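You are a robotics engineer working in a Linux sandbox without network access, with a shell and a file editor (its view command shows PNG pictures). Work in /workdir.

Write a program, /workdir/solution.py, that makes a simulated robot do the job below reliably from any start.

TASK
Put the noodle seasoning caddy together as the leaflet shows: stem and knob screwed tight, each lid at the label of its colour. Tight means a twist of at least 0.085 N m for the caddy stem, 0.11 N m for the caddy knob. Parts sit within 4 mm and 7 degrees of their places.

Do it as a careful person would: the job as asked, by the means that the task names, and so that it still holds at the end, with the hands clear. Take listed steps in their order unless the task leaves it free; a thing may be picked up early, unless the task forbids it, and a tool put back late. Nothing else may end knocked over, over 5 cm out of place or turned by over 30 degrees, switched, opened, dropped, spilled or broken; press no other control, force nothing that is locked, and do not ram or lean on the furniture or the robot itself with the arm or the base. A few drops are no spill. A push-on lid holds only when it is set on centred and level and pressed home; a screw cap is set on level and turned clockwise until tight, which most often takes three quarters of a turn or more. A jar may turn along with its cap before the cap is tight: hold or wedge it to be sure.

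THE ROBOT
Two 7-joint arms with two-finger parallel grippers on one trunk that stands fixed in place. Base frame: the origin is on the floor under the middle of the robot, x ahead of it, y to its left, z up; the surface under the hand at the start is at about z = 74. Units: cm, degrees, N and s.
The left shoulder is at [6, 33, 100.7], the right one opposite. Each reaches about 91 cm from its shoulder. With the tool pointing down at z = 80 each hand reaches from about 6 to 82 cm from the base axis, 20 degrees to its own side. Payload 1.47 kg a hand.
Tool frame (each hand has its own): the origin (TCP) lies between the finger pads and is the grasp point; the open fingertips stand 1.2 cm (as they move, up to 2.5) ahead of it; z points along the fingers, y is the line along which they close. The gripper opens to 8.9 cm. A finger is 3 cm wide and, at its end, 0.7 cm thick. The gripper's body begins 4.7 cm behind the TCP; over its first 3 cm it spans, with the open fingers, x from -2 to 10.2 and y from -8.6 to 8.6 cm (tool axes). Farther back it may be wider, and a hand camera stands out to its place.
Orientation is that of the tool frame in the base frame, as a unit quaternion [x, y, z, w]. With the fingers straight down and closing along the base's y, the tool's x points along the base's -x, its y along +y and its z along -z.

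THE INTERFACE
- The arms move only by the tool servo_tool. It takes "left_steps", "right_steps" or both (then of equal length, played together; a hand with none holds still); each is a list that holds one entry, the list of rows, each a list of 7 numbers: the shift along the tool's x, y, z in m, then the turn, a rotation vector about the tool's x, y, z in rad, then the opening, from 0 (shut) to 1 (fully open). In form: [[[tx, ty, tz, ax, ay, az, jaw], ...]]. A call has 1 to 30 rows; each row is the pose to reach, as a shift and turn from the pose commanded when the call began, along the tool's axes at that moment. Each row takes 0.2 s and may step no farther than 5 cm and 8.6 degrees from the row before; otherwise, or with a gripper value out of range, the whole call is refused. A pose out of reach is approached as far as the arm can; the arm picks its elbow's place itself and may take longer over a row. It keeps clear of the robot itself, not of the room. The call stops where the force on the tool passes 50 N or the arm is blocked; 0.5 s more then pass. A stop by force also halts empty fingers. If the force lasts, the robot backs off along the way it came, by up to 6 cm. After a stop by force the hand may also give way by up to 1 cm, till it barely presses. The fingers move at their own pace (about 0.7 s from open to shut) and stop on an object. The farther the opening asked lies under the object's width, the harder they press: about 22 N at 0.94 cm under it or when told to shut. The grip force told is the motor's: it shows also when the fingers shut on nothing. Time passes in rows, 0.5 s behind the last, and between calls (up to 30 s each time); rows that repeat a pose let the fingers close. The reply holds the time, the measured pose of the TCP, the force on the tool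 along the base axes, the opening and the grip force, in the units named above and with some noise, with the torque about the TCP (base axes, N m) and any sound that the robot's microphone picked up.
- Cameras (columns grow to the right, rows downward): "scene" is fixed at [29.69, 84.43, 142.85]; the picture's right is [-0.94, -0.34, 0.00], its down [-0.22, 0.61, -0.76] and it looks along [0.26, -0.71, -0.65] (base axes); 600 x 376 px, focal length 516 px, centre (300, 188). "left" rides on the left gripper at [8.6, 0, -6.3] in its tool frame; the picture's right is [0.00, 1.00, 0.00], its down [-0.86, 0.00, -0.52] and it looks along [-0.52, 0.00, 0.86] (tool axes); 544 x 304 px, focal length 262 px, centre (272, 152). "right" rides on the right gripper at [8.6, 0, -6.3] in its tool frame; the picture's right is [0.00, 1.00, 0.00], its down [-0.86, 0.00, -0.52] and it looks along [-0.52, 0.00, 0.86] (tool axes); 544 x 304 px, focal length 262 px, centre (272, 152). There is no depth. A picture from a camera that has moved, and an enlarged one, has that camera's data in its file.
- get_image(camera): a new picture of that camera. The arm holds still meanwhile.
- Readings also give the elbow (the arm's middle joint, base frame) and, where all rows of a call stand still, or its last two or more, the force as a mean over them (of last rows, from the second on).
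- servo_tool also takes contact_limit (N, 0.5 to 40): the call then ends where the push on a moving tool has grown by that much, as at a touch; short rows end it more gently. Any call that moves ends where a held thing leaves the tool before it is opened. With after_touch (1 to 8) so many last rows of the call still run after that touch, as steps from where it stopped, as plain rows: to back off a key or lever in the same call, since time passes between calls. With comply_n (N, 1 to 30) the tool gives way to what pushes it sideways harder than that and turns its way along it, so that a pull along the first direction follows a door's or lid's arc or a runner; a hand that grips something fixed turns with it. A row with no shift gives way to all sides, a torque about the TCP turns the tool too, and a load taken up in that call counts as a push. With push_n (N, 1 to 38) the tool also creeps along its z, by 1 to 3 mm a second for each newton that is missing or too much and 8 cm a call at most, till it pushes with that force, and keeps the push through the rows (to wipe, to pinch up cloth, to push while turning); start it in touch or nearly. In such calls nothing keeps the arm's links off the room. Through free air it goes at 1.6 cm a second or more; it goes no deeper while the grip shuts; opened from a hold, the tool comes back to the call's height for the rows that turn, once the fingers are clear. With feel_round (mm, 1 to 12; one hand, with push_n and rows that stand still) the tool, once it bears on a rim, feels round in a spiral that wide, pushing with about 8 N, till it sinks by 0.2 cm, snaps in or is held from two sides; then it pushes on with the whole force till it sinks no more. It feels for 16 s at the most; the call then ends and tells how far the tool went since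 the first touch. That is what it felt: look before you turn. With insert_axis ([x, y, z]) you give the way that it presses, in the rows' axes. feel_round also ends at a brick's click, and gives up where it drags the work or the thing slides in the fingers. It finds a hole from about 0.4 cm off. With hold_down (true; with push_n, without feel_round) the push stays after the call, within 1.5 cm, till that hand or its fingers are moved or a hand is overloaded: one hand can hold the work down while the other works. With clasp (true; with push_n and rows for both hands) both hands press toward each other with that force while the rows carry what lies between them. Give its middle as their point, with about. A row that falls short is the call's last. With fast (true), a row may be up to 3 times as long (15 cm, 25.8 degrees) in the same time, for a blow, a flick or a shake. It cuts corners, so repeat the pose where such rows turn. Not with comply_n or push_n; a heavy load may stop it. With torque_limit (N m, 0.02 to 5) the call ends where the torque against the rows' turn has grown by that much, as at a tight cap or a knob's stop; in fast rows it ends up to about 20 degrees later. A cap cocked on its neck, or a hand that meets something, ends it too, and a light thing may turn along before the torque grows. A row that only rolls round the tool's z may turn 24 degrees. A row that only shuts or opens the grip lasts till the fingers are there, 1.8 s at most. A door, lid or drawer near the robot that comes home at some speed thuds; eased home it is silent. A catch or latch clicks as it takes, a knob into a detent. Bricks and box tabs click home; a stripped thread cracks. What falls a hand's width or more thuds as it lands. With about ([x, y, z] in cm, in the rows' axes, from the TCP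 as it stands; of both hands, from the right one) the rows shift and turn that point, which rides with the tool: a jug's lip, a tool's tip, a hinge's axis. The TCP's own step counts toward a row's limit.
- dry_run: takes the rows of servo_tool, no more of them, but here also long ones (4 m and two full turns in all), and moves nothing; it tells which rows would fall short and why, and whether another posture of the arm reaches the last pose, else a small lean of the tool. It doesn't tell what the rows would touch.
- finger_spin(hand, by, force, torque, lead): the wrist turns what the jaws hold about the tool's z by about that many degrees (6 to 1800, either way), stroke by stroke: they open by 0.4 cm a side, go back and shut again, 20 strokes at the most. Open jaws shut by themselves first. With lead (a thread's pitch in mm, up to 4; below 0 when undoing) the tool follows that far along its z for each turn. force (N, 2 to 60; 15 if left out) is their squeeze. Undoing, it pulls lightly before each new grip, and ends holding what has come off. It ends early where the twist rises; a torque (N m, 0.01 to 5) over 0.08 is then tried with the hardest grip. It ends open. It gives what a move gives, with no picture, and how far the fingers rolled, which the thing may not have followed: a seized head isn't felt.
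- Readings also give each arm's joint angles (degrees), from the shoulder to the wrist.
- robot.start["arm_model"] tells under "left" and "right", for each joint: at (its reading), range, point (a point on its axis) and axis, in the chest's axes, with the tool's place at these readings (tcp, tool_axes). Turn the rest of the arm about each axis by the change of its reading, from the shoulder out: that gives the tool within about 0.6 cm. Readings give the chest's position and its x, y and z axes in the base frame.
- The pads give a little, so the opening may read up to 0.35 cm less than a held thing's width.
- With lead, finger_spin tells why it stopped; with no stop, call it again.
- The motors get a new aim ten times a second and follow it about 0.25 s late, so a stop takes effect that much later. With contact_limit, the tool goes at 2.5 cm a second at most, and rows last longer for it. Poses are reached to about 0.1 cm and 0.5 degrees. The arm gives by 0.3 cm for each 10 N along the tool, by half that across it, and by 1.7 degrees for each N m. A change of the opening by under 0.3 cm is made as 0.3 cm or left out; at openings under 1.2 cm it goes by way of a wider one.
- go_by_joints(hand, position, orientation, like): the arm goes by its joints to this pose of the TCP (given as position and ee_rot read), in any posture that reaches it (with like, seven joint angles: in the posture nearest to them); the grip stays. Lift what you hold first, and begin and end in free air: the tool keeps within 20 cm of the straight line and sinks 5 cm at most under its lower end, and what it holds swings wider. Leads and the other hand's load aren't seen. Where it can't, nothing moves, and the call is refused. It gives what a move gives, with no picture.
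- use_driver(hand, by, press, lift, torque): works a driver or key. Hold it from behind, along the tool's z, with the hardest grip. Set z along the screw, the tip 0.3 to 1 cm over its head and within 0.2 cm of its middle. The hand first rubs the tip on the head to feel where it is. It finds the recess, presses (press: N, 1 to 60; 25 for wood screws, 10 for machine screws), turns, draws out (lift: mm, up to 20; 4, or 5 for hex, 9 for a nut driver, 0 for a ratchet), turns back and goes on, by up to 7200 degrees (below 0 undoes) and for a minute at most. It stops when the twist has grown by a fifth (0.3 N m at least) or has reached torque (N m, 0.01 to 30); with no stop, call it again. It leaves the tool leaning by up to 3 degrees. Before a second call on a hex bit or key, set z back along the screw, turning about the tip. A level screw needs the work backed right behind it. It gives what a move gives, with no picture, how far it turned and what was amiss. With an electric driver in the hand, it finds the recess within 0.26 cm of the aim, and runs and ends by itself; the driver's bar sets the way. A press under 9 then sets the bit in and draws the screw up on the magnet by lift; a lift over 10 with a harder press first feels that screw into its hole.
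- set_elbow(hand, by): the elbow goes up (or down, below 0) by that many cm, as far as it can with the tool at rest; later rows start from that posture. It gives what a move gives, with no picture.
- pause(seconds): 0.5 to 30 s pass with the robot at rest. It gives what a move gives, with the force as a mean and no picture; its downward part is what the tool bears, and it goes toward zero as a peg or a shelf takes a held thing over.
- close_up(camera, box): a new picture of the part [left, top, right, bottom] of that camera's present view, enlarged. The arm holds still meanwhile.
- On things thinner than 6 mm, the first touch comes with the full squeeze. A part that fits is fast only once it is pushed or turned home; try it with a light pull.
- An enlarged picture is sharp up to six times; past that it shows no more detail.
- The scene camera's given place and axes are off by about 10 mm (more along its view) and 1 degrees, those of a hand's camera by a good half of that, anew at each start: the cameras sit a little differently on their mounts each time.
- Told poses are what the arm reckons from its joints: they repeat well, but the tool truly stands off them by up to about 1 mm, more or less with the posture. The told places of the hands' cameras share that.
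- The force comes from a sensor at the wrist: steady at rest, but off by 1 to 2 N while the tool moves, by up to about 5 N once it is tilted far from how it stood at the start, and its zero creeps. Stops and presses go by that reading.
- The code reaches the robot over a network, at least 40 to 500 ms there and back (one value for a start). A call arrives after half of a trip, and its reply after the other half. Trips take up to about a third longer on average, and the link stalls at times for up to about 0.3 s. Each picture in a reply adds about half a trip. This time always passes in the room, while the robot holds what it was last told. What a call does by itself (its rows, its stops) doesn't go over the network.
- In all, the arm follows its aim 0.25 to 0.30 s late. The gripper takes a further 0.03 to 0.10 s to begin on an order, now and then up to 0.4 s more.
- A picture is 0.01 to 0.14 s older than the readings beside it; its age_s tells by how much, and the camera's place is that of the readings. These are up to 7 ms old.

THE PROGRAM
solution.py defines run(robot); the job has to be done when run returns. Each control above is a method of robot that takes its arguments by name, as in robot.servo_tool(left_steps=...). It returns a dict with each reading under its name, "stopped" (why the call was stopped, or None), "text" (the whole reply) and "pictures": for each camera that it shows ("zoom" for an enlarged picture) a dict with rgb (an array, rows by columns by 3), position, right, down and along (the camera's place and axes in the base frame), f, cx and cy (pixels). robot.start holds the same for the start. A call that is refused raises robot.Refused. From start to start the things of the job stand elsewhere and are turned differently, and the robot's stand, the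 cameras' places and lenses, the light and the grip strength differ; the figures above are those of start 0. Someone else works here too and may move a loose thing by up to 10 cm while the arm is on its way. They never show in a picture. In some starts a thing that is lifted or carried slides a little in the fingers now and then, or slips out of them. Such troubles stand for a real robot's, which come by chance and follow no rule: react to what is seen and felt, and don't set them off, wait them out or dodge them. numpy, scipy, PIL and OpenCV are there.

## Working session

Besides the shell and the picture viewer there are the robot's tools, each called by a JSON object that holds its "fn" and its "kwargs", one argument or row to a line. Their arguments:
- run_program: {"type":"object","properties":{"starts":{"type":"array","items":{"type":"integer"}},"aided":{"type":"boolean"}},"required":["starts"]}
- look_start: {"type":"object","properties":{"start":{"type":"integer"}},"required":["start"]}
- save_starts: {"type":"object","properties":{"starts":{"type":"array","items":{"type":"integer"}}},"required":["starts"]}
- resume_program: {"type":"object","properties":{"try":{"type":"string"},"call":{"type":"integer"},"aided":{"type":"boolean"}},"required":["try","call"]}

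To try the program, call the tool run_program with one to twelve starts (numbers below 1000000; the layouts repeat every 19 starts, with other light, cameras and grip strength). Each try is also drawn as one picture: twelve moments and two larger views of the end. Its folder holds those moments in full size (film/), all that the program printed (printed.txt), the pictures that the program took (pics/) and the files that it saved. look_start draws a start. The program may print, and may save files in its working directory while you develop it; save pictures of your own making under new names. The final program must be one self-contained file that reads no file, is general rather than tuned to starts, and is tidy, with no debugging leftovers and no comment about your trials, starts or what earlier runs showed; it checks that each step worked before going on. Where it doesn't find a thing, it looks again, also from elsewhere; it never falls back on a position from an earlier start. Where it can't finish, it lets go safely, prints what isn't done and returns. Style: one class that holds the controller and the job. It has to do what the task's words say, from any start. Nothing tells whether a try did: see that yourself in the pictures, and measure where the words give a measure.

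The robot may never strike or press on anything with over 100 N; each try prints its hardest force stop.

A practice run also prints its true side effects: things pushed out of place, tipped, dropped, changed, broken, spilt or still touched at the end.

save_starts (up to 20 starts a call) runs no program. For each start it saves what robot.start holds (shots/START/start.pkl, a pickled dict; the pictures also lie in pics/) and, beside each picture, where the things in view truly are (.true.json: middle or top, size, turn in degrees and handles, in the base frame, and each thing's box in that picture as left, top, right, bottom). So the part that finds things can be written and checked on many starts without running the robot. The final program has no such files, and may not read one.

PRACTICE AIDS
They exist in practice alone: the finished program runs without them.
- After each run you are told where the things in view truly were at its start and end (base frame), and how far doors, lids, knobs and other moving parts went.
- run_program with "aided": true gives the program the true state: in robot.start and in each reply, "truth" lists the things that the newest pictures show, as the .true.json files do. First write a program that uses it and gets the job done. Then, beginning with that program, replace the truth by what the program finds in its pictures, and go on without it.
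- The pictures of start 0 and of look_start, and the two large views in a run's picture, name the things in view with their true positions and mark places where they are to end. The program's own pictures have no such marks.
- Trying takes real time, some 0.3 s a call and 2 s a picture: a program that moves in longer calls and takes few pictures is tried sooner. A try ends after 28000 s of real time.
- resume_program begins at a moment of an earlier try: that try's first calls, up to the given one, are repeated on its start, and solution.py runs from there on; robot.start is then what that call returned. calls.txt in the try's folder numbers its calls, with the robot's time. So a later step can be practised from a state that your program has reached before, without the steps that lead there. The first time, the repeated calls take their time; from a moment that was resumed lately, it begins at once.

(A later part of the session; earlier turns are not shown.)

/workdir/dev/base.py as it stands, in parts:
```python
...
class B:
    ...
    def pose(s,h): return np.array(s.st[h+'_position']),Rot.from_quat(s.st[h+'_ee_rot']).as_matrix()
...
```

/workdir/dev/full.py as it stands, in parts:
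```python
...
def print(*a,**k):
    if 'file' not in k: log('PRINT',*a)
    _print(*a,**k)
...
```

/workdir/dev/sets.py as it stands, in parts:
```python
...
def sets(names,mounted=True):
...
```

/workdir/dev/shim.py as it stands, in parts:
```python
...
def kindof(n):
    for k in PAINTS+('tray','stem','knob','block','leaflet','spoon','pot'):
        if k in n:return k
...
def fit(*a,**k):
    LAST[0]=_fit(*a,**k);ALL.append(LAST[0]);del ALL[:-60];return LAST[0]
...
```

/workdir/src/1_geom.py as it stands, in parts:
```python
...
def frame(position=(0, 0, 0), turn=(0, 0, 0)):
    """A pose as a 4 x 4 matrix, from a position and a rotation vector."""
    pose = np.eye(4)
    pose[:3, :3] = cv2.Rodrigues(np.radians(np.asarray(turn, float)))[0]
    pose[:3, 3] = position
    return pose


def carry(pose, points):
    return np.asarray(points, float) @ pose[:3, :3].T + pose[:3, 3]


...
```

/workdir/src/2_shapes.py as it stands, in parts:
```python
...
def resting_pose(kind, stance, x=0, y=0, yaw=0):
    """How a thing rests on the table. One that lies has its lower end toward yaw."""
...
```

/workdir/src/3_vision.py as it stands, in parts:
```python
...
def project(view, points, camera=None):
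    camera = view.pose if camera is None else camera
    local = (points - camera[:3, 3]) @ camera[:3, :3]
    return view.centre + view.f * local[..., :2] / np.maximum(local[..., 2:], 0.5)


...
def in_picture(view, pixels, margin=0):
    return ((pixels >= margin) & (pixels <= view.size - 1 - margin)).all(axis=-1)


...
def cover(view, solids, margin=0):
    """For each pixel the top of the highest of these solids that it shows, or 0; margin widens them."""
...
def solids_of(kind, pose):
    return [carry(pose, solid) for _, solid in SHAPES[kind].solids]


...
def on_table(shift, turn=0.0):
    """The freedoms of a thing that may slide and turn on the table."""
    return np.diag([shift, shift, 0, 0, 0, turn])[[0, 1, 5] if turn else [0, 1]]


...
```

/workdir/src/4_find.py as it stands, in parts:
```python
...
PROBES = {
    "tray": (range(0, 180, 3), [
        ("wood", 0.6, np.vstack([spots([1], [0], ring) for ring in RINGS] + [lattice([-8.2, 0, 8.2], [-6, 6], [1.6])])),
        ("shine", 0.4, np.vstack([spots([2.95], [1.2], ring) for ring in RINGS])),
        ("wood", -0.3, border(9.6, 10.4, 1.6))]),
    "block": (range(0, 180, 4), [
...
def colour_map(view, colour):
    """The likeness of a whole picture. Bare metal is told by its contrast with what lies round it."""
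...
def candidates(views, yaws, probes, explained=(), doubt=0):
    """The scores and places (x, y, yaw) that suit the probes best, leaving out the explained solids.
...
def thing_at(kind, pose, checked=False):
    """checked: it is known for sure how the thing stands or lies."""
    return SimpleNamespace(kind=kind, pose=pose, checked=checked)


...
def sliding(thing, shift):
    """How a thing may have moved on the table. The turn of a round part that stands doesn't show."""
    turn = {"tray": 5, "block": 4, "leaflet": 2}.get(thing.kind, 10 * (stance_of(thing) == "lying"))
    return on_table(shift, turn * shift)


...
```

View /workdir/v/a.png

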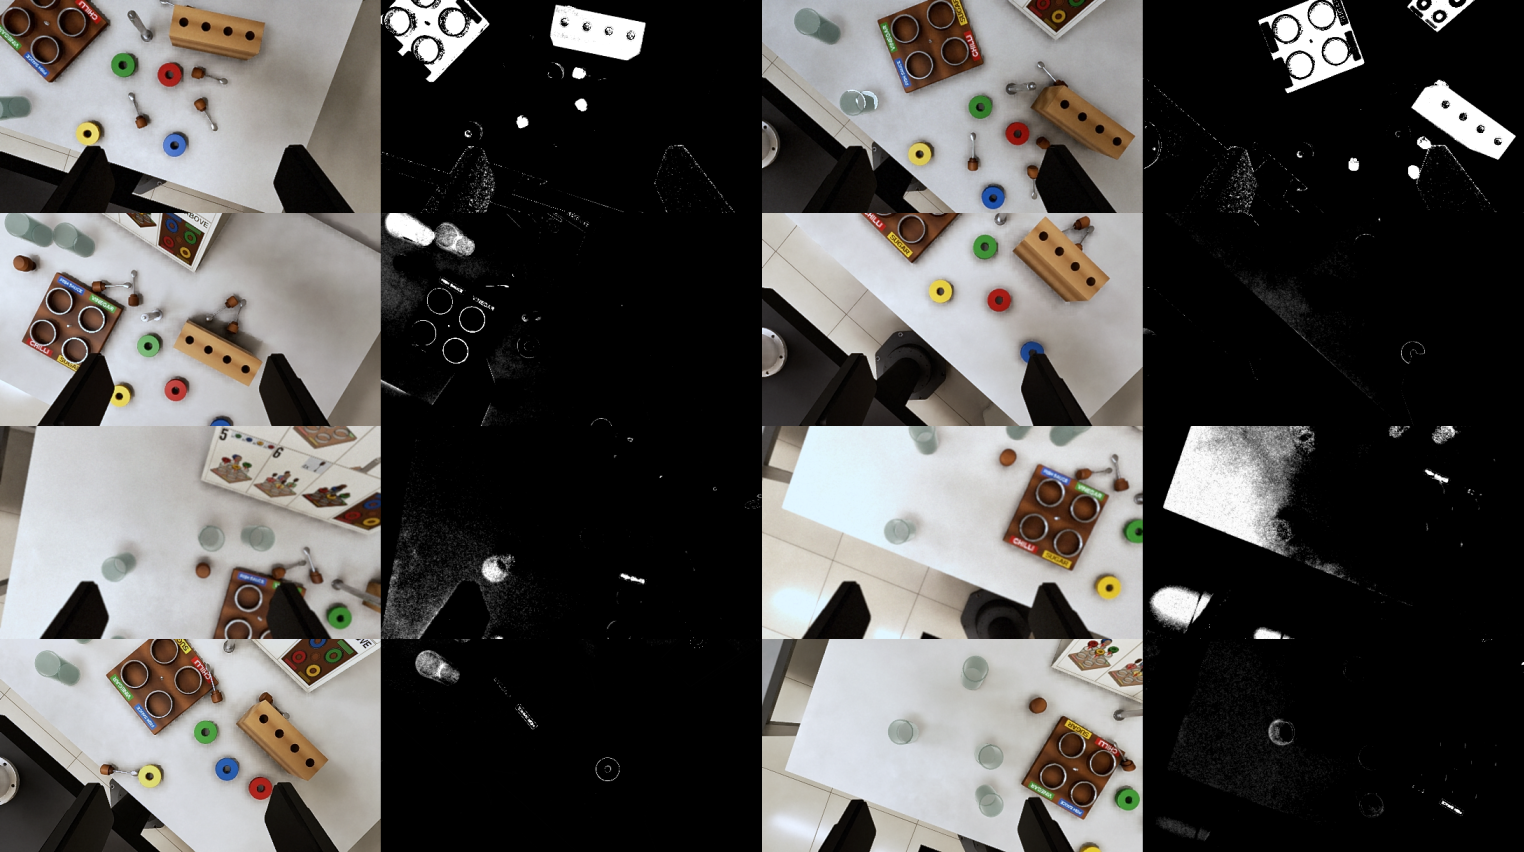

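```bash
cd /workdir && cat > dev/t23.py <<'E'
import sys;sys.path.insert(0,'dev')
from sets import *
np.set_printoptions(precision=0,suppress=True)
for n,V,T,d in sets([]):
    rows=[]
    for v in V:
        free=cover(v,v.blockers,4)==0
        for t in T:
            if kindof(t['name'])!='pot' or abs(t['centre'][2]-77.4)>.1:continue
            P=frame((*t['centre'][:2],74));s=solids_of('pot',P)
            if not in_picture(v,project(v,s[0]),10).all():continue
            a=cv2.erode((cover(v,s)>0).astype(np.uint8),np.ones((7,7)))>0;b=(cover(v,s,14)>0)&~(cover(v,s,6)>0)&free
            if (a&free).sum()<.9*a.sum():continue
            p,q=v.rgb[a],v.rgb[b];f=lambda p:[np.median(p[:,1]),np.median(p[:,0]/p[:,1])-1,np.median(p[:,2]/p[:,1])-1]
            rows.append(f(p)+f(q)+[np.median(v.raw[b][:,0])/100])
    R=np.array(rows)*100;print(n[4:],len(R),'pot g',R[:,0].min().round(),R[:,0].max().round(),'r',np.percentile(R[:,1],[0,50,100]),'b',np.percentile(R[:,2],[0,50,100]),'| table r',np.percentile(R[:,4],[0,100]),'b',np.percentile(R[:,5],[0,100]),'| diff r',np.percentile(R[:,1]-R[:,4],[0,50,100]),'b',np.percentile(R[:,2]-R[:,5],[0,100]),'g',np.percentile(100*R[:,0]/R[:,3],[0,100]),R[:,6].max().round())
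np.set_printoptions(precision=2)
for n,V,T,d in sets(['016_start9']):
    for sc,pl in candidates(V,*PROBES['tray']):
        g=thing_at('tray',resting_pose('tray','standing',*pl));print(round(sc,2),np.array(pl),fit(V,'tray',g.pose,sliding(g,.4)).support)
    P=resting_pose('tray','standing',52.9,17.1,63)
    for v in V:
        r=fit([v],'tray',P,on_table(.8,2));print(r.support,r.pose[:2,3],[ (c,np.mean([colour_map(v,c)[tuple(np.round(project(v,carry(P,p))).astype(int).clip(0,v.size-1)[::-1])] for p in pts]).round(2)) for c,w,pts in PROBES['tray'][1]])
E
python3 dev/t23.py
```

```text
start0 13 pot g 72.0 80.0 r [-13.  -8.  -5.] b [-4. -4. -3.] | table r [-1.  1.] b [-1.  2.] | diff r [-12.  -9.  -6.] b [-5. -3.] g [69. 75.] 198.0
start12 16 pot g 70.0 90.0 r [-15. -11.  -7.] b [-4. -3. -1.] | table r [-2.  1.] b [-1.  3.] | diff r [-14. -11.  -7.] b [-5. -2.] g [65. 87.] 193.0
start2 10 pot g 63.0 72.0 r [-13.  -8.  -6.] b [-4. -4. -3.] | table r [nan nan] b [nan nan] | diff r [nan nan nan] b [nan nan] g [63. 72.] 196.0
start3 13 pot g 68.0 97.0 r [-9. -5.  0.] b [-3. -2.  0.] | table r [-1.  1.] b [nan nan] | diff r [-8. -5.  0.] b [nan nan] g [ 74. 104.] 197.0
start4 15 pot g 62.0 71.0 r [-12.  -8.  -5.] b [-6. -5. -4.] | table r [-1.  1.] b [-2.  3.] | diff r [-11.  -7.  -6.] b [-7. -4.] g [61. 73.] 191.0
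start7 27 pot g 70.0 107.0 r [-11.  -5.   4.] b [nan nan nan] | table r [nan nan] b [nan nan] | diff r [nan nan nan] b [nan nan] g [ 67. 109.] 221.0
start1 9 pot g 59.0 86.0 r [-16. -11.  -7.] b [-4. -2. -1.] | table r [-2.  1.] b [-0.  2.] | diff r [-16. -11.  -7.] b [-4. -2.] g [55. 77.] 201.0
start10 6 pot g 60.0 80.0 r [-14. -11.  -7.] b [-5. -3. -1.] | table r [nan nan] b [nan nan] | diff r [nan nan nan] b [nan nan] g [65. 81.] 179.0
start15 8 pot g 70.0 91.0 r [-11.  -7.  -6.] b [-4. -3. -2.] | table r [-1.  0.] b [-1.  3.] | diff r [-10.  -7.  -5.] b [-5. -3.] g [74. 83.] 240.0
start17 8 pot g 64.0 91.0 r [-11.  -6.  -3.] b [-6. -5. -3.] | table r [-7.  2.] b [-3.  3.] | diff r [-8. -5. -2.] b [-8. -3.] g [61. 74.] 254.0
start5 7 pot g 61.0 78.0 r [-13.  -7.  -5.] b [-5. -3. -2.] | table r [-2.  1.] b [-1.  3.] | diff r [-12.  -6.  -5.] b [-5. -3.] g [66. 74.] 187.0
start6 12 pot g 68.0 85.0 r [-12.  -9.  -5.] b [-5. -4. -1.] | table r [-2.  1.] b [nan nan] | diff r [-11.  -8.  -5.] b [nan nan] g [66. 79.] 202.0
start8 9 pot g 74.0 86.0 r [-10.  -6.  -4.] b [-7. -6. -4.] | table r [-2. -0.] b [-1.  2.] | diff r [-9. -6. -3.] b [-8. -5.] g [69. 77.] 245.0
start9 8 pot g 56.0 86.0 r [-12.  -7.  -4.] b [-5. -3. -2.] | table r [nan nan] b [nan nan] | diff r [nan nan nan] b [nan nan] g [60. 88.] 217.0
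0.5 [ 60. -18. 144.] 0.07391113066432028
0.49 [ 60.   27.3 153. ] 0.08616283315078496
0.48 [ 52.2  18.9 153. ] 0.22725758080639788
0.47 [ 52.8  13.2 153. ] 0.15921880172128433
0.7230392156862745 [53.22 18.64] [('wood', np.float32(0.68)), ('shine', np.float32(0.11)), ('wood', np.float32(0.18))]
0.6914600550964187 [52.17 18.42] [('wood', np.float32(0.56)), ('shine', np.float32(0.11)), ('wood', np.float32(0.35))]
0.75 [52.43 17.87] [('wood', np.float32(0.48)), ('shine', np.float32(0.21)), ('wood', np.float32(0.02))]
0.7123015873015873 [53.33 17.87] [('wood', np.float32(0.97)), ('shine', np.float32(0.15)), ('wood', np.float32(0.16))]
0.9886363636363636 [52.79 16.28] [('wood', np.float32(0.97)), ('shine', np.float32(0.1)), ('wood', np.float32(0.18))]
0.9733727810650887 [52.29 16.24] [('wood', np.float32(0.75)), ('shine', np.float32(0.08)), ('wood', np.float32(0.32))]
0.5641025641025641 [53.45 15.28] [('wood', np.float32(0.14)), ('shine', np.float32(0.0)), ('wood', np.float32(0.15))]
0.7430278884462151 [53.41 15.5 ] [('wood', np.float32(0.73)), ('shine', np.float32(0.14)), ('wood', np.float32(0.14))]/workdir/dev/t23.py:14: RuntimeWarning: divide by zero encountered in divide
  p,q=v.rgb[a],v.rgb[b];f=lambda p:[np.median(p[:,1]),np.median(p[:,0]/p[:,1])-1,np.median(p[:,2]/p[:,1])-1]
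/workdir/dev/t23.py:14: RuntimeWarning: invalid value encountered in divide
  p,q=v.rgb[a],v.rgb[b];f=lambda p:[np.median(p[:,1]),np.median(p[:,0]/p[:,1])-1,np.median(p[:,2]/p[:,1])-1]
```

```bash
cd /workdir; ls; wc -l src/*.py; cat mk.sh; ls dev dev/sets
```

```text
dev
lay.py
mk.sh
mont.py
pics
runs
shots
solution.py
src
start0
v
   89 src/1_geom.py
   74 src/2_shapes.py
  216 src/3_vision.py
  288 src/4_find.py
  113 src/5_hand.py
  149 src/6_plan.py
  177 src/7_robot.py
  176 src/8_look.py
  355 src/9_job.py
 1637 total
#!/bin/sh
cd /workdir; cat src/[1-9]_*.py "$@" > solution.py; python -c "import ast;ast.parse(open('solution.py').read())"
dev:
an.py
base.py
cache_014_start0.pkl
cache_014_start2.pkl
cache_014_start4.pkl
cache_014_start7.pkl
cache_old1.pkl
cache_old12.pkl
cache_old16.pkl
cache_old17.pkl
cache_old3.pkl
cache_old5.pkl
cache_old6.pkl
e1.py
e2.py
e3.py
e4.py
e5.py
e6.py
e7.py
ed.py
fit0.py
full.py
gv.py
lib.py
loads.pkl
m0.npy
m1.npy
mounts.pkl
ov.py
pm.py
prof.py
room.py
sets
sets.py
shim.py
sv.py
sv2.py
t1.py
t10.py
t11.py
t12.py
t13.py
t14.py
t15.py
t16.py
t17.py
t18.py
t19.py
t2.py
t20.py
t21.py
t22.py
t23.py
t3.py
t4.py
t5.py
t6.py
t7.py
t8.py
t9.py

dev/sets:
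015_start0.pkl
015_start12.pkl
015_start2.pkl
015_start3.pkl
015_start4.pkl
015_start7.pkl
016_start1.pkl
016_start10.pkl
016_start15.pkl
016_start17.pkl
016_start5.pkl
016_start6.pkl
016_start8.pkl
016_start9.pkl
```

```bash
cd /workdir; cat src/1_geom.py src/2_shapes.py src/3_vision.py
```

```text
"""Puts the noodle seasoning caddy together: stem, knob, pots, lids, spoons.

Every part is found by matching its known shape to the hand cameras' pictures. Grasps are
chosen with a model of the hand, so that it keeps clear of everything else on the table.
Lengths are in cm, angles in degrees, forces in N and torques in N m.
"""
from collections import Counter
from functools import cache
from types import SimpleNamespace

import cv2
import numpy as np
from scipy.optimize import least_squares, linear_sum_assignment
from scipy.spatial.transform import Rotation

UP = np.array([0.0, 0.0, 1.0])
TABLE = 74.0


# ---------------------------------------------------------------- geometry

def unit(vector):
    return vector / np.maximum(np.linalg.norm(vector, axis=-1, keepdims=True), 1e-9)


def dot(a, b):
    return (a * b).sum(axis=-1, keepdims=True)


def heading(angle):
    return np.array([np.cos(np.radians(angle)), np.sin(np.radians(angle)), 0.0])


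def bearing(vector):
    return np.degrees(np.arctan2(vector[1], vector[0]))


def wrap(angle):
    return (angle + 180) % 360 - 180


def gap(a, b):
    """Distance between two points as seen from above."""
    return np.hypot(a[0] - b[0], a[1] - b[1])


def frame(position=(0, 0, 0), turn=(0, 0, 0)):
    """A pose as a 4 x 4 matrix, from a position and a rotation vector."""
    pose = np.eye(4)
    pose[:3, :3] = cv2.Rodrigues(np.radians(np.asarray(turn, float)))[0]
    pose[:3, 3] = position
    return pose


def carry(pose, points):
    return np.asarray(points, float) @ pose[:3, :3].T + pose[:3, 3]


def shifted(pose, shift):
    return frame(shift) @ pose


def angle_between(a, b):
    return np.degrees(np.arccos(np.clip(unit(a) @ unit(b), -1, 1)))


def tool_pose(position, yaw, lean=(0, 0)):
    """The tool pointing down with its camera toward yaw, its fingers then swung toward lean."""
    return frame(position, (lean[1], -lean[0], 0)) @ frame(turn=yaw * UP) @ np.diag([1, -1, -1, 1])


def yaw_and_lean(pose):
    lean = unit(pose[:2, 2]) * angle_between(pose[:3, 2], -UP)
    return bearing((frame(turn=(-lean[1], lean[0], 0)) @ pose)[:3, 0]), lean


def circle(radius, z, count=32):
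    angles = np.linspace(0, 2 * np.pi, count, endpoint=False)
    return np.column_stack([radius * np.cos(angles), radius * np.sin(angles), np.full(count, z)])


def lathe(*profile):
    """The corners of a convex turned piece, from (radius, z) pairs."""
    return np.vstack([circle(radius, z) for radius, z in profile])


def lattice(xs, ys, zs):
    return np.array([[x, y, z] for x in xs for y in ys for z in zs], float)

# ---------------------------------------------------------------- the parts

PAINTS = ("red", "yellow", "green", "blue")
PARTS = ("stem", "knob", *["pot"] * 4, *PAINTS, *["spoon"] * 4)
TRAY_TOP, STEM_SHOULDER, POT_HEIGHT, LID_PLUG, LID_HEIGHT = 1.6, 11.5, 6.8, 0.7, 1.6
SPOON_LENGTH, SPOON_HEAD = 6.9, 2.0
RINGS = lattice((-4.33, 4.33), (-4.33, 4.33), [TRAY_TOP])
LABELS = lattice((-4.3, 4.3), (-8.5, 8.5), [TRAY_TOP])
LEAFLET_FACE = frame(turn=(0, -62, 0))
LEAFLET_PLAN = carry(LEAFLET_FACE, [(1.2, -10.8, 0), (1.2, -19.9, 0), (10.4, -19.9, 0), (10.4, -10.8, 0)])


def shape(solids, marks=()):
    """Convex solids and flat outlines with their colours. An outline has its colour on its left."""
    return SimpleNamespace(solids=solids, marks=marks)


def lid_shape(paint):
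    return shape([(paint, lathe((2.15, 0), (2.35, 0.2), (2.35, LID_PLUG))),
                  (paint, lathe((2.75, LID_PLUG), (2.75, 1.5), (2.65, LID_HEIGHT)))],
                 [("hole", circle(0.93, 1.45))])


SHAPES = {
    "tray": shape([("wood", lattice((-9.03, 9.03), (-9.84, 9.84), (0.8, 1.2)))],
                  [("shine", bead + ring) for ring in RINGS for bead in (circle(3.14, 1.2), circle(2.84, 0.95)[::-1])]),
    "block": shape([("wood", lattice((-9, 9), (-3, 3), (0, 7.8)))]),
    "leaflet": shape([("paper", np.array([(x, y, z) for x, z in ((0, 0), (14, 26.5), (19.3, 0)) for y in (-21, 21)]))],
                     [("wood", LEAFLET_PLAN[::-1])]),
    "stem": shape([("metal", lathe((1.4, 0), (1.4, 0.35))),
                   ("metal", lathe((0.8, 0.35), (0.8, STEM_SHOULDER))),
                   ("metal", lathe((0.28, STEM_SHOULDER), (0.28, 12.4)))]),
    "knob": shape([("wood", lathe((1.2, 0), (1.2, 1.0))),
                   ("wood", lathe((1.2, 1.0), (1.8, 1.5), (1.8, 2.9), (1.3, 3.4)))]),
    "pot": shape([("glass", lathe((2.7, 0), (2.7, POT_HEIGHT)))],
                 [("glass", circle(2.45, POT_HEIGHT)[::-1])]),
    "spoon": shape([("wood", lathe((1.25, 0), (1.25, 1.7), (0.95, SPOON_HEAD))),
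                    ("wood", lathe((0.6, -0.8), (0.85, -0.55), (0.85, 0))),
                    ("metal", lathe((0.16, -5.1), (0.16, -0.8))),
                    ("metal", lathe((0.05, -SPOON_LENGTH), (0.45, -6.6), (0.65, -5.9), (0.45, -5.2)))]),
    **{paint: lid_shape(paint) for paint in PAINTS},
}


# How a part lies on its side: the height of its origin, and how steeply its axis rises.
# A lid doesn't stay so, but tips over to stand the right way up.
LYING = {"spoon": (1.24, 9), "stem": (1.42, -3), "knob": (1.8, 0), "pot": (2.7, 0), **dict.fromkeys(PAINTS, (3.2, 15))}
STANCES = {"spoon": ["lying"], "stem": ["standing", "lying"], "knob": ["standing", "lying", "upturned"],
           "pot": ["standing", "lying", "upturned"], **dict.fromkeys(PAINTS, ["standing", "upturned"])}


def corners_of(kind):
    return np.vstack([solid for _, solid in SHAPES[kind].solids])


def turned_over(kind):
    """The half turn that swaps a part's two ends."""
    return frame(corners_of(kind)[:, 2].max() * UP, (180, 0, 0))


def resting_pose(kind, stance, x=0, y=0, yaw=0):
    """How a thing rests on the table. One that lies has its lower end toward yaw."""
    pose = frame((x, y, TABLE), yaw * UP)
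    if stance == "lying":
        height, slope = LYING[kind]
        return pose @ frame(height * UP, (0, slope - 90, 0))
    return pose @ turned_over(kind) if stance == "upturned" else pose


def stance_of(thing):
    if thing.kind == "spoon" or abs(thing.pose[2, 2]) < 0.7:
        return "lying"
    return "standing" if thing.pose[2, 2] > 0 else "upturned"

# ---------------------------------------------------------------- seeing

HUES = {"red": (-2, 11), "wood": (24, 13), "yellow": (50, 10), "green": (125, 40), "blue": (215, 25)}


def ramp(value, low, high):
    return np.clip((value - low) / (high - low), 0, 1)


def likeness(colour, rgb):
    """How much each pixel looks like the colour, from 0 to 1. The bare table reads (1, 1, 1)."""
    hue, _, most = cv2.split(cv2.cvtColor(rgb, cv2.COLOR_RGB2HSV))
    least = rgb.min(axis=-1)
    saturation = (most - least) / (most + 0.06)
    if colour == "glass":
        red, green, blue = cv2.split(rgb)
        tint = np.minimum(green - red, 1.5 * (blue - red)) / (green + 0.2)
        return ramp(tint, 0.015, 0.07) * ramp(saturation, 0.5, 0.35)
    if colour == "ink":
        return ramp(least, 0.8, 0.45)
    if colour in ("metal", "shine", "paper"):
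        return ramp(saturation, 0.45, 0.25) * ramp(least, 0.15, 0.4)
    if colour == "hole":
        return ramp(most, 0.9, 0.3)
    middle, spread = HUES[colour]
    return ramp(abs(wrap(hue - middle)), spread + 3, spread - 3) * ramp(saturation, 0.25, 0.45)


def table_colour(rgb):
    """The commonest bright and pale colour in a picture."""
    pixels = rgb[::4, ::4].reshape(-1, 3).astype(float)
    pale = np.ptp(pixels, axis=1) < 0.4 * pixels.max(axis=1)
    return np.median(pixels[pale & (pixels[:, 1] > np.median(pixels[:, 1]))], axis=0)


def make_view(picture, hand, white, mount, blockers):
    """A picture with its colour cast taken out. blockers are the solids of the hand that it may show."""
    told = frame(picture["position"])
    told[:3, :3] = np.column_stack([picture["right"], picture["down"], picture["along"]])
    return SimpleNamespace(rgb=(picture["rgb"] / white).astype(np.float32), told=told, pose=told @ mount,
                           f=picture["f"], centre=np.array([picture["cx"], picture["cy"]]) - 0.5,
                           size=np.array(picture["rgb"].shape[1::-1]), blockers=blockers, hand=hand, maps={})


def project(view, points, camera=None):
    camera = view.pose if camera is None else camera
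    local = (points - camera[:3, 3]) @ camera[:3, :3]
    return view.centre + view.f * local[..., :2] / np.maximum(local[..., 2:], 0.5)


def pixels_per_cm(view, point):
    return view.f / max((point - view.pose[:3, 3]) @ view.pose[:3, 2], 0.5)


def in_picture(view, pixels, margin=0):
    return ((pixels >= margin) & (pixels <= view.size - 1 - margin)).all(axis=-1)


def in_front(view, solid):
    """The corners of what lies in front of the camera of a convex solid."""
    depth = (solid - view.pose[:3, 3]) @ view.pose[:3, 2] - 0.5
    seen = depth >= 0
    share = depth[seen, None] / (depth[seen, None] - depth[~seen])
    cuts = solid[seen, None] + share[..., None] * (solid[~seen] - solid[seen, None])
    return np.vstack([solid[seen], cuts.reshape(-1, 3)])


def cover(view, solids, margin=0):
    """For each pixel the top of the highest of these solids that it shows, or 0; margin widens them."""
    tops = np.zeros(view.size[::-1], np.float32)
    for solid in sorted(solids, key=lambda solid: solid[:, 2].max()):
        corners = in_front(view, solid)
        if len(corners):
            hull = cv2.convexHull(np.round(project(view, corners).clip(-2e4, 2e4)).astype(np.int32))
            cv2.fillConvexPoly(tops, hull, solid[:, 2].max())
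            cv2.polylines(tops, [hull], True, solid[:, 2].max(), int(2 * margin + 1))
    return tops


def solids_of(kind, pose):
    return [carry(pose, solid) for _, solid in SHAPES[kind].solids]


def hidden_under(view, kind, pose, hiders):
    """For each pixel the height under which the hand, or a solid that isn't behind the thing, hides it."""
    ray, margin = pose[:3, 3] - view.pose[:3, 3], 1 + view.f / 150
    farthest = (np.vstack(solids_of(kind, pose)) @ ray).max()
    nearer = [solid for solid in hiders if (solid @ ray).min() < farthest]
    return 2 * cover(view, view.blockers, margin) + cover(view, nearer, margin)


def outline(view, kind, pose, tops):
    """Points of a thing that should show as edges: places in its frame, picture normals, colours.

    tops holds for each pixel the height under which something else hides it.
    """
    form = SHAPES[kind]
    spacing = max(2.5, 0.15 * pixels_per_cm(view, pose[:3, 3]))
    flat = [project(view, solid).astype(np.float32) for solid in solids_of(kind, pose)]
    orders = [cv2.convexHull(pixels, clockwise=True, returnPoints=False)[:, 0] for pixels in flat]
    loops = [(colour, solid[order]) for (colour, solid), order in zip(form.solids, orders)]
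    found = []
    for index, (colour, loop) in enumerate(loops + list(form.marks)):
        loop = np.vstack([loop, loop[:1]])
        steps = np.diff(project(view, carry(pose, loop)), axis=0)
        run = np.r_[0, np.cumsum(np.linalg.norm(steps, axis=1))]
        stations = np.linspace(0, run[-1], int(np.clip(run[-1] / spacing, 8, 160)), endpoint=False)
        points = np.column_stack([np.interp(stations, run, column) for column in loop.T])
        edges = np.minimum(np.searchsorted(run, stations, "right") - 1, len(steps) - 1)
        normals = unit(steps[edges] @ [[0, 1], [-1, 0]])
        places = carry(pose, points)
        pixels = project(view, places)
        keep = in_picture(view, pixels, 2)
        keep[keep] = tops[tuple(np.round(pixels[keep]).astype(int).T[::-1])] < places[keep, 2] + 0.15
        for other, order in enumerate(orders):
            if other != index < len(loops):
                keep[keep] = [cv2.pointPolygonTest(flat[other][order], tuple(pixel), True) < -0.5
                              for pixel in pixels[keep] + normals[keep]]
        if keep.any():
            found.append((points[keep], normals[keep], colour))
    return found


def edge_strength(view, pixels, normals, colour, reach):
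    """For each pixel, how much of an edge of that colour lies at each half pixel along its normal."""
    offsets = np.arange(-2 * reach - 5, 2 * reach + 6) / 2
    places = (pixels[:, None] + offsets[:, None] * normals[:, None]).astype(np.float32)
    side = (0.7 * normals @ [[0, 1], [-1, 0]]).astype(np.float32)[:, None]
    rgb = sum(cv2.remap(view.rgb, places + k * side, None, cv2.INTER_LINEAR, borderMode=cv2.BORDER_REPLICATE)
              for k in (-1, 0, 1)) / 3
    change = rgb[:, 6:-4] - rgb[:, 4:-6]
    alike = likeness(colour, rgb)
    inner, outer = np.maximum(alike[:, :-10], alike[:, 2:-8]), np.minimum(alike[:, 10:], alike[:, 8:-2])
    if colour in ("metal", "paper"):
        return np.abs(change).max(axis=2) * (0.3 + 0.7 * inner)
    if colour == "shine":
        return np.maximum(-change.min(axis=2), 0) * (0.15 + 0.85 * inner * (1 - outer))
    if colour == "hole":
        return np.maximum(change.max(axis=2), 0)
    if colour == "glass":
        tint = np.maximum(change[..., 0] - 0.6 * change[..., 1], 0) * 4 * (0.15 + 0.85 * inner)
        return np.maximum(tint, 0.4 * np.abs(change).min(axis=2))
    return np.abs(change).max(axis=2) * (0.1 + 0.9 * inner * (1 - outer))


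def fit(views, kind, pose, freedoms, hiders=()):
    """Moves a thing until its outline lies on the edges in the views.

    freedoms holds one row for each way it may move: the likely shift and turn (base axes, about
    its origin). Gives the pose, the matches, and the share of the outline that found an edge: all
    told (support), and with its points counted by how much they tell about the freedoms (proof).
    """
    freedoms = np.asarray(freedoms, float)

    def placed(amounts):
        motion = amounts @ freedoms
        result = frame(turn=motion[3:]) @ pose
        result[:3, 3] = pose[:3, 3] + motion[:3]
        return result

    views = [view for view in views if in_picture(view, project(view, pose[:3, 3]), -60)]
    masks = [hidden_under(view, kind, pose, hiders) for view in views]
    amounts = np.zeros(len(freedoms))
    trials = np.random.default_rng(0).normal(size=(1200, len(freedoms))).clip(-2.5, 2.5)
    for doubt in (1.0, 0.35, 0.1, 0.0, 0.0):
        here, nudged = placed(amounts), [placed(amounts + 0.01 * way) for way in np.eye(len(freedoms))]
        groups = []
        for view, mask in zip(views, masks):
            for points, normals, colour in outline(view, kind, here, mask):
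                pixels = project(view, carry(here, points))
                slopes = np.column_stack([((project(view, carry(other, points)) - pixels) * normals).sum(axis=1)
                                          for other in nudged]) / 0.01
                groups.append((view, points, normals, colour, pixels, slopes))
        if sum(len(group[1]) for group in groups) < 12:
            return SimpleNamespace(pose=pose, support=0.0, proof=0.0, matches=[])
        slopes = np.vstack([group[5] for group in groups])
        typical = np.percentile(np.linalg.norm(slopes, axis=1), 80)
        reach = int(min(2.5 * doubt * typical, 70)) + 3
        strength = np.vstack([edge_strength(view, pixels, normals, colour, reach)
                              for view, _, normals, colour, pixels, _ in groups]).astype(np.float32)
        rows = np.arange(len(strength))
        if doubt:
            votes = cv2.GaussianBlur(strength / (strength + 0.08), (0, 1), max(1.0, 0.5 * doubt * typical))
            votes[:, [0, -1]] = np.median(votes)
            every = rows[::1 + len(rows) // 600]
            columns = np.round(2 * (doubt * trials @ slopes[every].T + reach)).astype(int).clip(0, 4 * reach)
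            scores = votes[every, columns].mean(axis=1) * (1 - 0.01 * ((amounts + doubt * trials) ** 2).mean(axis=1))
            amounts = amounts + doubt * trials[np.argsort(scores)[-5:]].mean(axis=0)
            continue
        peak = 1 + (strength * np.hanning(4 * reach + 9)[4:-4])[:, 1:-1].argmax(axis=1)
        before, top, after = (strength[rows, peak + k] for k in (-1, 0, 1))
        offsets = (peak + ((after - before) / (2 * np.maximum(2 * top - before - after, 1e-4))).clip(-1, 1)) / 2 - reach
        weights = top / (top + 0.05)
        step = least_squares(lambda s: np.r_[weights * (slopes @ s - offsets), 0.5 * (amounts + s)],
                             0 * amounts, loss="cauchy", f_scale=0.6).x
        amounts = amounts + step
    good = (np.abs(slopes @ step - offsets) < 1.5) & (top > 0.025)
    matches, first = [], 0
    for view, points, normals, _, pixels, _ in groups:
        span = slice(first, first + len(points))
        first += len(points)
        seen = pixels + offsets[span, None] * normals
        matches.append((view, points[good[span]], normals[good[span]], seen[good[span]]))
    proof = np.mean((good * weights) @ abs(slopes) / (abs(slopes).sum(axis=0) + 1e-6))
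    return SimpleNamespace(pose=placed(amounts), support=good.mean(), proof=proof, matches=matches)


def on_table(shift, turn=0.0):
    """The freedoms of a thing that may slide and turn on the table."""
    return np.diag([shift, shift, 0, 0, 0, turn])[[0, 1, 5] if turn else [0, 1]]


def anyhow(shift, turn):
    return np.diag([shift] * 3 + [turn] * 3)
```

```bash
cd /workdir; cat src/4_find.py
```

```text
# ---------------------------------------------------------------- finding things on the table

PLAINEST = ("tray", "leaflet", "block", *PAINTS, "pot", "knob", "spoon", "stem")
CELL, CORNER, CELLS = 0.3, np.array([15.0, -48.0]), (280, 420)


def spots(radii, heights, middle=(0, 0, 0)):
    return np.vstack([circle(radius, z, int(4 + 3 * radius)) for radius in radii for z in heights]) + middle


def border(half_x, half_y, z):
    along = np.linspace(-1, 1, 7)
    return np.vstack([lattice(half_x * along, (-half_y, half_y), [z]), lattice((-half_x, half_x), half_y * along, [z])])


# For each kind: the turns to try, and points round its foot with a colour that speaks for or against it.
PROBES = {
    "tray": (range(0, 180, 3), [
        ("wood", 0.6, np.vstack([spots([1], [0], ring) for ring in RINGS] + [lattice([-8.2, 0, 8.2], [-6, 6], [1.6])])),
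        ("shine", 0.4, np.vstack([spots([2.95], [1.2], ring) for ring in RINGS])),
        ("wood", -0.3, border(9.6, 10.4, 1.6))]),
    "block": (range(0, 180, 4), [
        ("wood", 1.0, np.vstack([border(8.4, 2.4, z) for z in (1, 7.5)])),
        ("wood", -0.5, border(10, 4, 7.5))]),
    "leaflet": (range(-45, 46, 2), [
        ("ink", 0.5, carry(LEAFLET_FACE, lattice((2, 4, 6, 8, 9.6), (-19, -16.6, -14, -11.6), [0]))),
        ("ink", 0.5, carry(LEAFLET_FACE, lattice((4.5, 16.5), (-17, -14, -7, -4, 4, 7, 14, 17), [0]))),
        ("ink", -1.0, carry(LEAFLET_FACE, lattice((0.3, 12.5), np.linspace(-20, 20, 9), [0]))),
        ("ink", -0.5, carry(LEAFLET_FACE, lattice((2, 8, 9.6), (-9, -1.5, 1.5, 9, 11.5, 19.5), [0])))]),
    "pot": ([0], [("glass", 1.0, spots((1, 2.3), (1, 3.5, 6.3))), ("glass", -0.5, spots([5], [3.5]))]),
    "stem": ([0], [("contrast", 1.0, spots([0.3], range(1, 12, 2))), ("contrast", -0.7, spots([2.5], (3, 9)))]),
    "lying stem": (range(0, 360, 4), [
        ("contrast", 0.8, np.vstack([lattice(range(-11, 1), [0], [1.2]), lattice([-0.2], (-1, 1), [1.4])])),
        ("contrast", -0.8, np.vstack([lattice(range(-11, 1, 2), (-2.4, 2.4), [1]), lattice((-15, 2.5), [0], [1])]))]),
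    "knob": ([0], [("wood", 1.0, spots((0.7, 1.5), [2.2])), ("wood", -0.7, spots([2.8], [2.2]))]),
    "spoon": (range(0, 360, 6), [
        ("wood", 0.8, spots([0.7], [1.4], (-0.8, 0, 0))),
        ("wood", -0.5, spots([2.4], [1.4], (-0.8, 0, 0))),
        ("contrast", 0.5, np.array([(x, 0, 0.9 if x < 4 else 0.3) for x in (1.5, 2.3, 3.1, 3.9, 4.7, 5.5, 6, 6.4)])),
        ("contrast", -0.3, lattice((3, 4.5), (-1.2, 1.2), [0.9]))]),
    **{paint: ([0], [(paint, 1.0, spots((1.5, 2.3), [1.6])), (paint, -0.7, spots([3.8], [1.6]))]) for paint in PAINTS},
}


def caddy_probes(seats):
    """Probes for a tray whose labels are known, and which these parts may partly hide."""
    lids = [seat for seat in seats if seat.kind in PAINTS]
    return range(0, 360, 3), [
        ("wood", 0.3, lattice([-8.2, 0, 8.2], [-6, 0, 6], [TRAY_TOP])), PROBES["tray"][1][-1],
        *((lid.kind, 0.2, label + lattice((-3, -1, 1, 3), (-0.6, 0.6), [0])) for lid, label in zip(lids, LABELS)),
        *((lid.kind, 0.2, carry(lid.place, spots([2], [LID_HEIGHT]))) for lid in lids if lid.filled)]


def colour_map(view, colour):
    """The likeness of a whole picture. Bare metal is told by its contrast with what lies round it."""
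    if colour not in view.maps:
        if colour == "contrast":
            grey = view.rgb.mean(axis=2)
            wide, narrow = (np.ones((2 * int(view.f / share) + 1,) * 2, np.uint8) for share in (24, 200))
            ground = cv2.morphologyEx(cv2.medianBlur(grey, 5), cv2.MORPH_CLOSE, wide)
            darker = 1 - cv2.morphologyEx(grey, cv2.MORPH_OPEN, narrow) / (ground + 0.01)
            view.maps[colour] = ramp(darker, 0.07, 0.25) * likeness("metal", view.rgb)
        else:
            view.maps[colour] = likeness(colour, view.rgb)
    return view.maps[colour]


def plan_view(view, image, height):
    """What a picture shows of the level plane at that height over the table, cell by cell."""
    grid = np.array([[0, CELL, CORNER[0]], [CELL, 0, CORNER[1]], [0, 0, TABLE + height], [0, 0, 1]])
    lens = np.array([[view.f, 0, view.centre[0]], [0, view.f, view.centre[1]], [0, 0, 1]])
    return cv2.warpPerspective(image.astype(np.float32), lens @ np.linalg.inv(view.pose)[:3] @ grid, CELLS[::-1],
                               flags=cv2.INTER_LINEAR | cv2.WARP_INVERSE_MAP)


def candidates(views, yaws, probes, explained=(), doubt=0):
    """The scores and places (x, y, yaw) that suit the probes best, leaving out the explained solids.

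    doubt is taken off the scores, cell by cell.
    """
    free = [cover(view, [*view.blockers, *explained], view.f / 130) == 0 for view in views]
    planes, pad = {}, 90
    for colour, _, points in probes:
        for height in set(points[:, 2].round(1)):
            seen = sum(plan_view(view, mask, height) for view, mask in zip(views, free))
            shown = sum(plan_view(view, mask * colour_map(view, colour), height) for view, mask in zip(views, free))
            planes[colour, height] = np.pad(shown / (seen + 0.7), pad)
    best, turn = np.full(CELLS, -1, np.float32), np.zeros(CELLS)
    for yaw in yaws:
        score = np.zeros(CELLS, np.float32)
        for colour, weight, points in probes:
            starts = pad + np.round(carry(frame(turn=yaw * UP), points)[:, :2] / CELL).astype(int)
            score += weight / len(points) * sum(planes[colour, height][row:, column:][:CELLS[0], :CELLS[1]]
                                                for (row, column), height in zip(starts, points[:, 2].round(1)))
        turn[score > best] = yaw
        best = np.maximum(best, score)
    best -= doubt
    found = []
    for _ in range(4):
        row, column = np.unravel_index(best.argmax(), CELLS)
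        found.append((best[row, column], (*CORNER + CELL * np.array([row, column]), turn[row, column])))
        cv2.circle(best, (int(column), int(row)), 6, -1, -1)
    return found


def outside(places):
    """How far each cell lies outside the area that these places span."""
    away = np.ones(CELLS, np.uint8)
    cv2.fillConvexPoly(away, cv2.convexHull(((np.array(places)[:, :2] - CORNER) / CELL)[:, ::-1].astype(np.int32)), 0)
    return CELL * cv2.distanceTransform(away, cv2.DIST_L2, 5)


def unlikely(things):
    """For each cell, how unlikely a small part is there: far from all these things, or inside a big one."""
    corners = {id(thing): np.vstack(solids_of(thing.kind, thing.pose)) for thing in things}
    inside = [outside(corners[id(thing)]) < 1.2 for thing in things if thing.kind in ("leaflet", "block")]
    return 0.6 * ramp(outside(np.vstack(list(corners.values()))), 8, 30) + sum(inside)


def thing_at(kind, pose, checked=False):
    """checked: it is known for sure how the thing stands or lies."""
    return SimpleNamespace(kind=kind, pose=pose, checked=checked)


def hiders_of(thing, things):
    return [solid for other in things if other is not thing for solid in solids_of(other.kind, other.pose)]


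def middle_of(thing):
    corners = np.vstack(solids_of(thing.kind, thing.pose))
    return (corners.min(axis=0) + corners.max(axis=0)) / 2


def bulk_of(kind):
    """The colour and the corners of a thing's biggest piece."""
    return max(SHAPES[kind].solids, key=lambda piece: np.ptp(piece[1], axis=0).prod())


def heart_of(thing):
    return carry(thing.pose, bulk_of(thing.kind)[1].mean(axis=0))


def seems_gone(view, thing, things):
    """Whether a view shows a good part of the thing's place, but hardly any of its colour there."""
    colour, solid = bulk_of(thing.kind)
    corners = carry(thing.pose, solid)
    if colour in ("metal", "paper") or not in_picture(view, project(view, corners)).all():
        return False
    whole = cover(view, [corners]) > 0
    shown = whole & (cover(view, view.blockers + hiders_of(thing, things), 3) < corners[:, 2].mean())
    return shown.sum() > 0.6 * whole.sum() and colour_map(view, colour)[shown].mean() < (0.1 if colour == "glass" else 0.25)


def sliding(thing, shift):
    """How a thing may have moved on the table. The turn of a round part that stands doesn't show."""
    turn = {"tray": 5, "block": 4, "leaflet": 2}.get(thing.kind, 10 * (stance_of(thing) == "lying"))
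    return on_table(shift, turn * shift)


def find_all(views, kinds, known, refuted, upset):
    """Finds one thing for each of the kinds, the plainest first, so that each explains its part of the views.

    refuted holds earlier finds that a close look didn't bear out. upset: parts may have fallen over.
    """
    found = []
    for kind in sorted(kinds, key=PLAINEST.index):
        explained = hiders_of(None, known + found)
        doubt = unlikely(known + found) if kind in ("knob", "stem", "spoon") else 0
        doubt += sum(0.3 * (outside([thing.pose[:3, 3]]) < 3) for thing in refuted if thing.kind == kind)
        sought = [(kind, STANCES.get(kind, ["standing"])[0])] + [("lying stem", "lying")] * (upset and kind == "stem")
        guesses = [(score, thing_at(kind, resting_pose(kind, stance, *place))) for name, stance in sought
                   for score, place in candidates(views, *PROBES[name], explained, doubt)]
        least = max(0.2, 0.65 * max(score for score, _ in guesses))
        fits = [(score, fit(views, kind, guess.pose, sliding(guess, 0.4), explained))
                for score, guess in guesses if score > least]
        score, best = max(fits, key=lambda pair: pair[0] * (pair[1].support + 0.1), default=(0, None))
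        if best and (best.support > 0.3 or upset and kind in STANCES):
            found.append(thing_at(kind, best.pose))
    return found


def mouth_is_lighter(views, pose):
    """Whether a pot's open end, seen through less glass, is where this pose has it."""
    lead = 0.0
    for view in views:
        ends = [project(view, carry(pose, spots((0.5, 1.2, 1.9), [z]))) for z in (0, POT_HEIGHT)]
        if in_picture(view, np.array(ends)).all():
            floor, mouth = (np.median(view.rgb[(*pixels.round().astype(int).T[::-1], 0)]) for pixels in ends)
            lead += mouth - floor
    return lead >= 0


def height_of(kind, pose):
    """How far the lowest point of a part's biggest piece is above the table."""
    return carry(pose, bulk_of(kind)[1])[:, 2].min() - TABLE


def rested(kind, pose):
    """A round part's pose kept out of the table, and with its x on top if it lies."""
    pose, axis = pose.copy(), pose[:3, 2]
    if stance_of(thing_at(kind, pose)) == "lying":
        pose[:3, 1] = unit(np.cross(axis, UP))
        pose[:3, 0] = np.cross(pose[:3, 1], axis)
    return shifted(pose, max(-height_of(kind, pose), 0) * UP)


def best_fit(fits):
    return max(fits, key=lambda match: match.support)


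def identify(views, thing, hiders):
    """Finds how a part rests by trying all its stances round its rough place. It may be propped up by something."""
    kind, fits = thing.kind, []
    for stance in STANCES[kind]:
        for yaw in range(0, 360, 15 if kind == "spoon" else 30) if stance == "lying" else [0]:
            guess = thing_at(kind, resting_pose(kind, stance, yaw=yaw))
            guess.pose = shifted(guess.pose, (heart_of(thing) - heart_of(guess)) * (1, 1, 0))
            fits.append(fit(views, kind, guess.pose, sliding(guess, 0.45 if kind == "spoon" else 0.9), hiders))
    flat = thing_at(kind, best_fit(fits).pose)
    result = fit(views, kind, flat.pose, sliding(flat, 0.15), hiders)
    if kind == "spoon":
        tilting = np.vstack([sliding(flat, 0.25), [0, 0, 0.06, 0, 0, 0], [0, 0, 0, *3 * flat.pose[:3, 1]]])
        starts = [result.pose @ frame(turn=(0, -tilt, 0)) for tilt in (0, 8, 15, 22, 29)]
        result = best_fit(fit(views, kind, shifted(start, -height_of(kind, start) * UP), tilting, hiders) for start in starts)
        result = fit(views, kind, result.pose, tilting / 2, hiders)
    free = fit(views, kind, fit(views, kind, result.pose, anyhow(0.5, 6), hiders).pose, anyhow(0.2, 3), hiders)
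    if free.support > result.support + 0.15:
        result = free
    if kind == "pot" and not mouth_is_lighter(views, result.pose):
        result.pose = result.pose @ turned_over(kind)
    result.pose = rested(kind, result.pose)
    return result


def fit_held(views, kind, pose, tool):
    """Finds how a part sits in the fingers. It may have slid down or swivelled, if that suits the views better."""
    axes, lever = tool[:3, :3].T, pose[:3, 3] - carry(tool, (0, 0, 1.5))
    slides, turns = np.hstack([axes * [[0.2], [0.08], [0.2]], 0 * axes]), axes * [[0.6], [2.5], [0.6]]
    swivels = np.vstack([slides, np.hstack([np.cross(np.radians(turns), lever), turns])])
    usual = swivels if kind == "spoon" else slides
    result = fit(views, kind, pose, usual)
    for rough, lead in ((usual, 0.02), (3 * swivels[[0, 2, 4]], 0.15)):
        starts = [fit(views, kind, shifted(pose, -depth * UP), rough).pose for depth in (0, 0.5, 1.0, 1.5, 2.0)]
        other = max((fit(views, kind, start, usual) for start in starts), key=lambda match: match.proof)
        if other.proof > result.proof + lead:
            result = other
    return result


def label_colours(views, tray):
    """The paint of the label beside each ring."""
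    votes = np.zeros((len(LABELS), len(PAINTS)))
    for view in views:
        for index, label in enumerate(LABELS):
            pixels = project(view, carry(tray, label + lattice(np.linspace(-3, 3, 15), (-0.5, 0, 0.5), [0])))
            if in_picture(view, pixels).all():
                columns, rows = pixels.round().astype(int).T
                votes[index] += [colour_map(view, paint)[rows, columns].mean() for paint in PAINTS]
    return [PAINTS[index] for index in linear_sum_assignment(votes, maximize=True)[1]]


def camera_mount(views, things, others):
    """How a hand's camera really sits, from views of the same things from many sides; None if they disagree."""
    mount = np.eye(4)
    for shift in (1.0, 0.3):
        matches = []
        for view in views:
            view.pose = view.told @ mount
            for index, thing in enumerate(things):
                hiders = hiders_of(thing, others)
                rough = fit([view], thing.kind, thing.pose, on_table(shift, 2 * (thing.kind == "tray")), hiders)
                fine = fit([view], thing.kind, rough.pose, anyhow(0.3, 1), hiders)
                matches += [(index, *match) for match in fine.matches if fine.support > 0.5]

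        def misses(values):
            mount, moves = frame(values[:3], values[3:6]), values[7:].reshape(-1, 3)
            poses = [shifted(thing.pose, (x, y, values[6])) @ frame(turn=turn * UP)
                     for thing, (x, y, turn) in zip(things, moves)]
            return np.concatenate([values[:6], values[6:7] * 30, moves.ravel() * 0.3] + [
                dot(project(view, carry(poses[index], points), view.told @ mount) - seen, normals)[:, 0]
                for index, view, points, normals, seen in matches])

        result = least_squares(misses, np.zeros(7 + 3 * len(things)), loss="cauchy", f_scale=0.5)
        mount = frame(result.x[:3], result.x[3:6])
    agreed = len({id(match[1]) for match in matches}) >= len(views) - 1 and np.percentile(abs(result.fun), 90) < 1.2
    return mount if agreed else None
```

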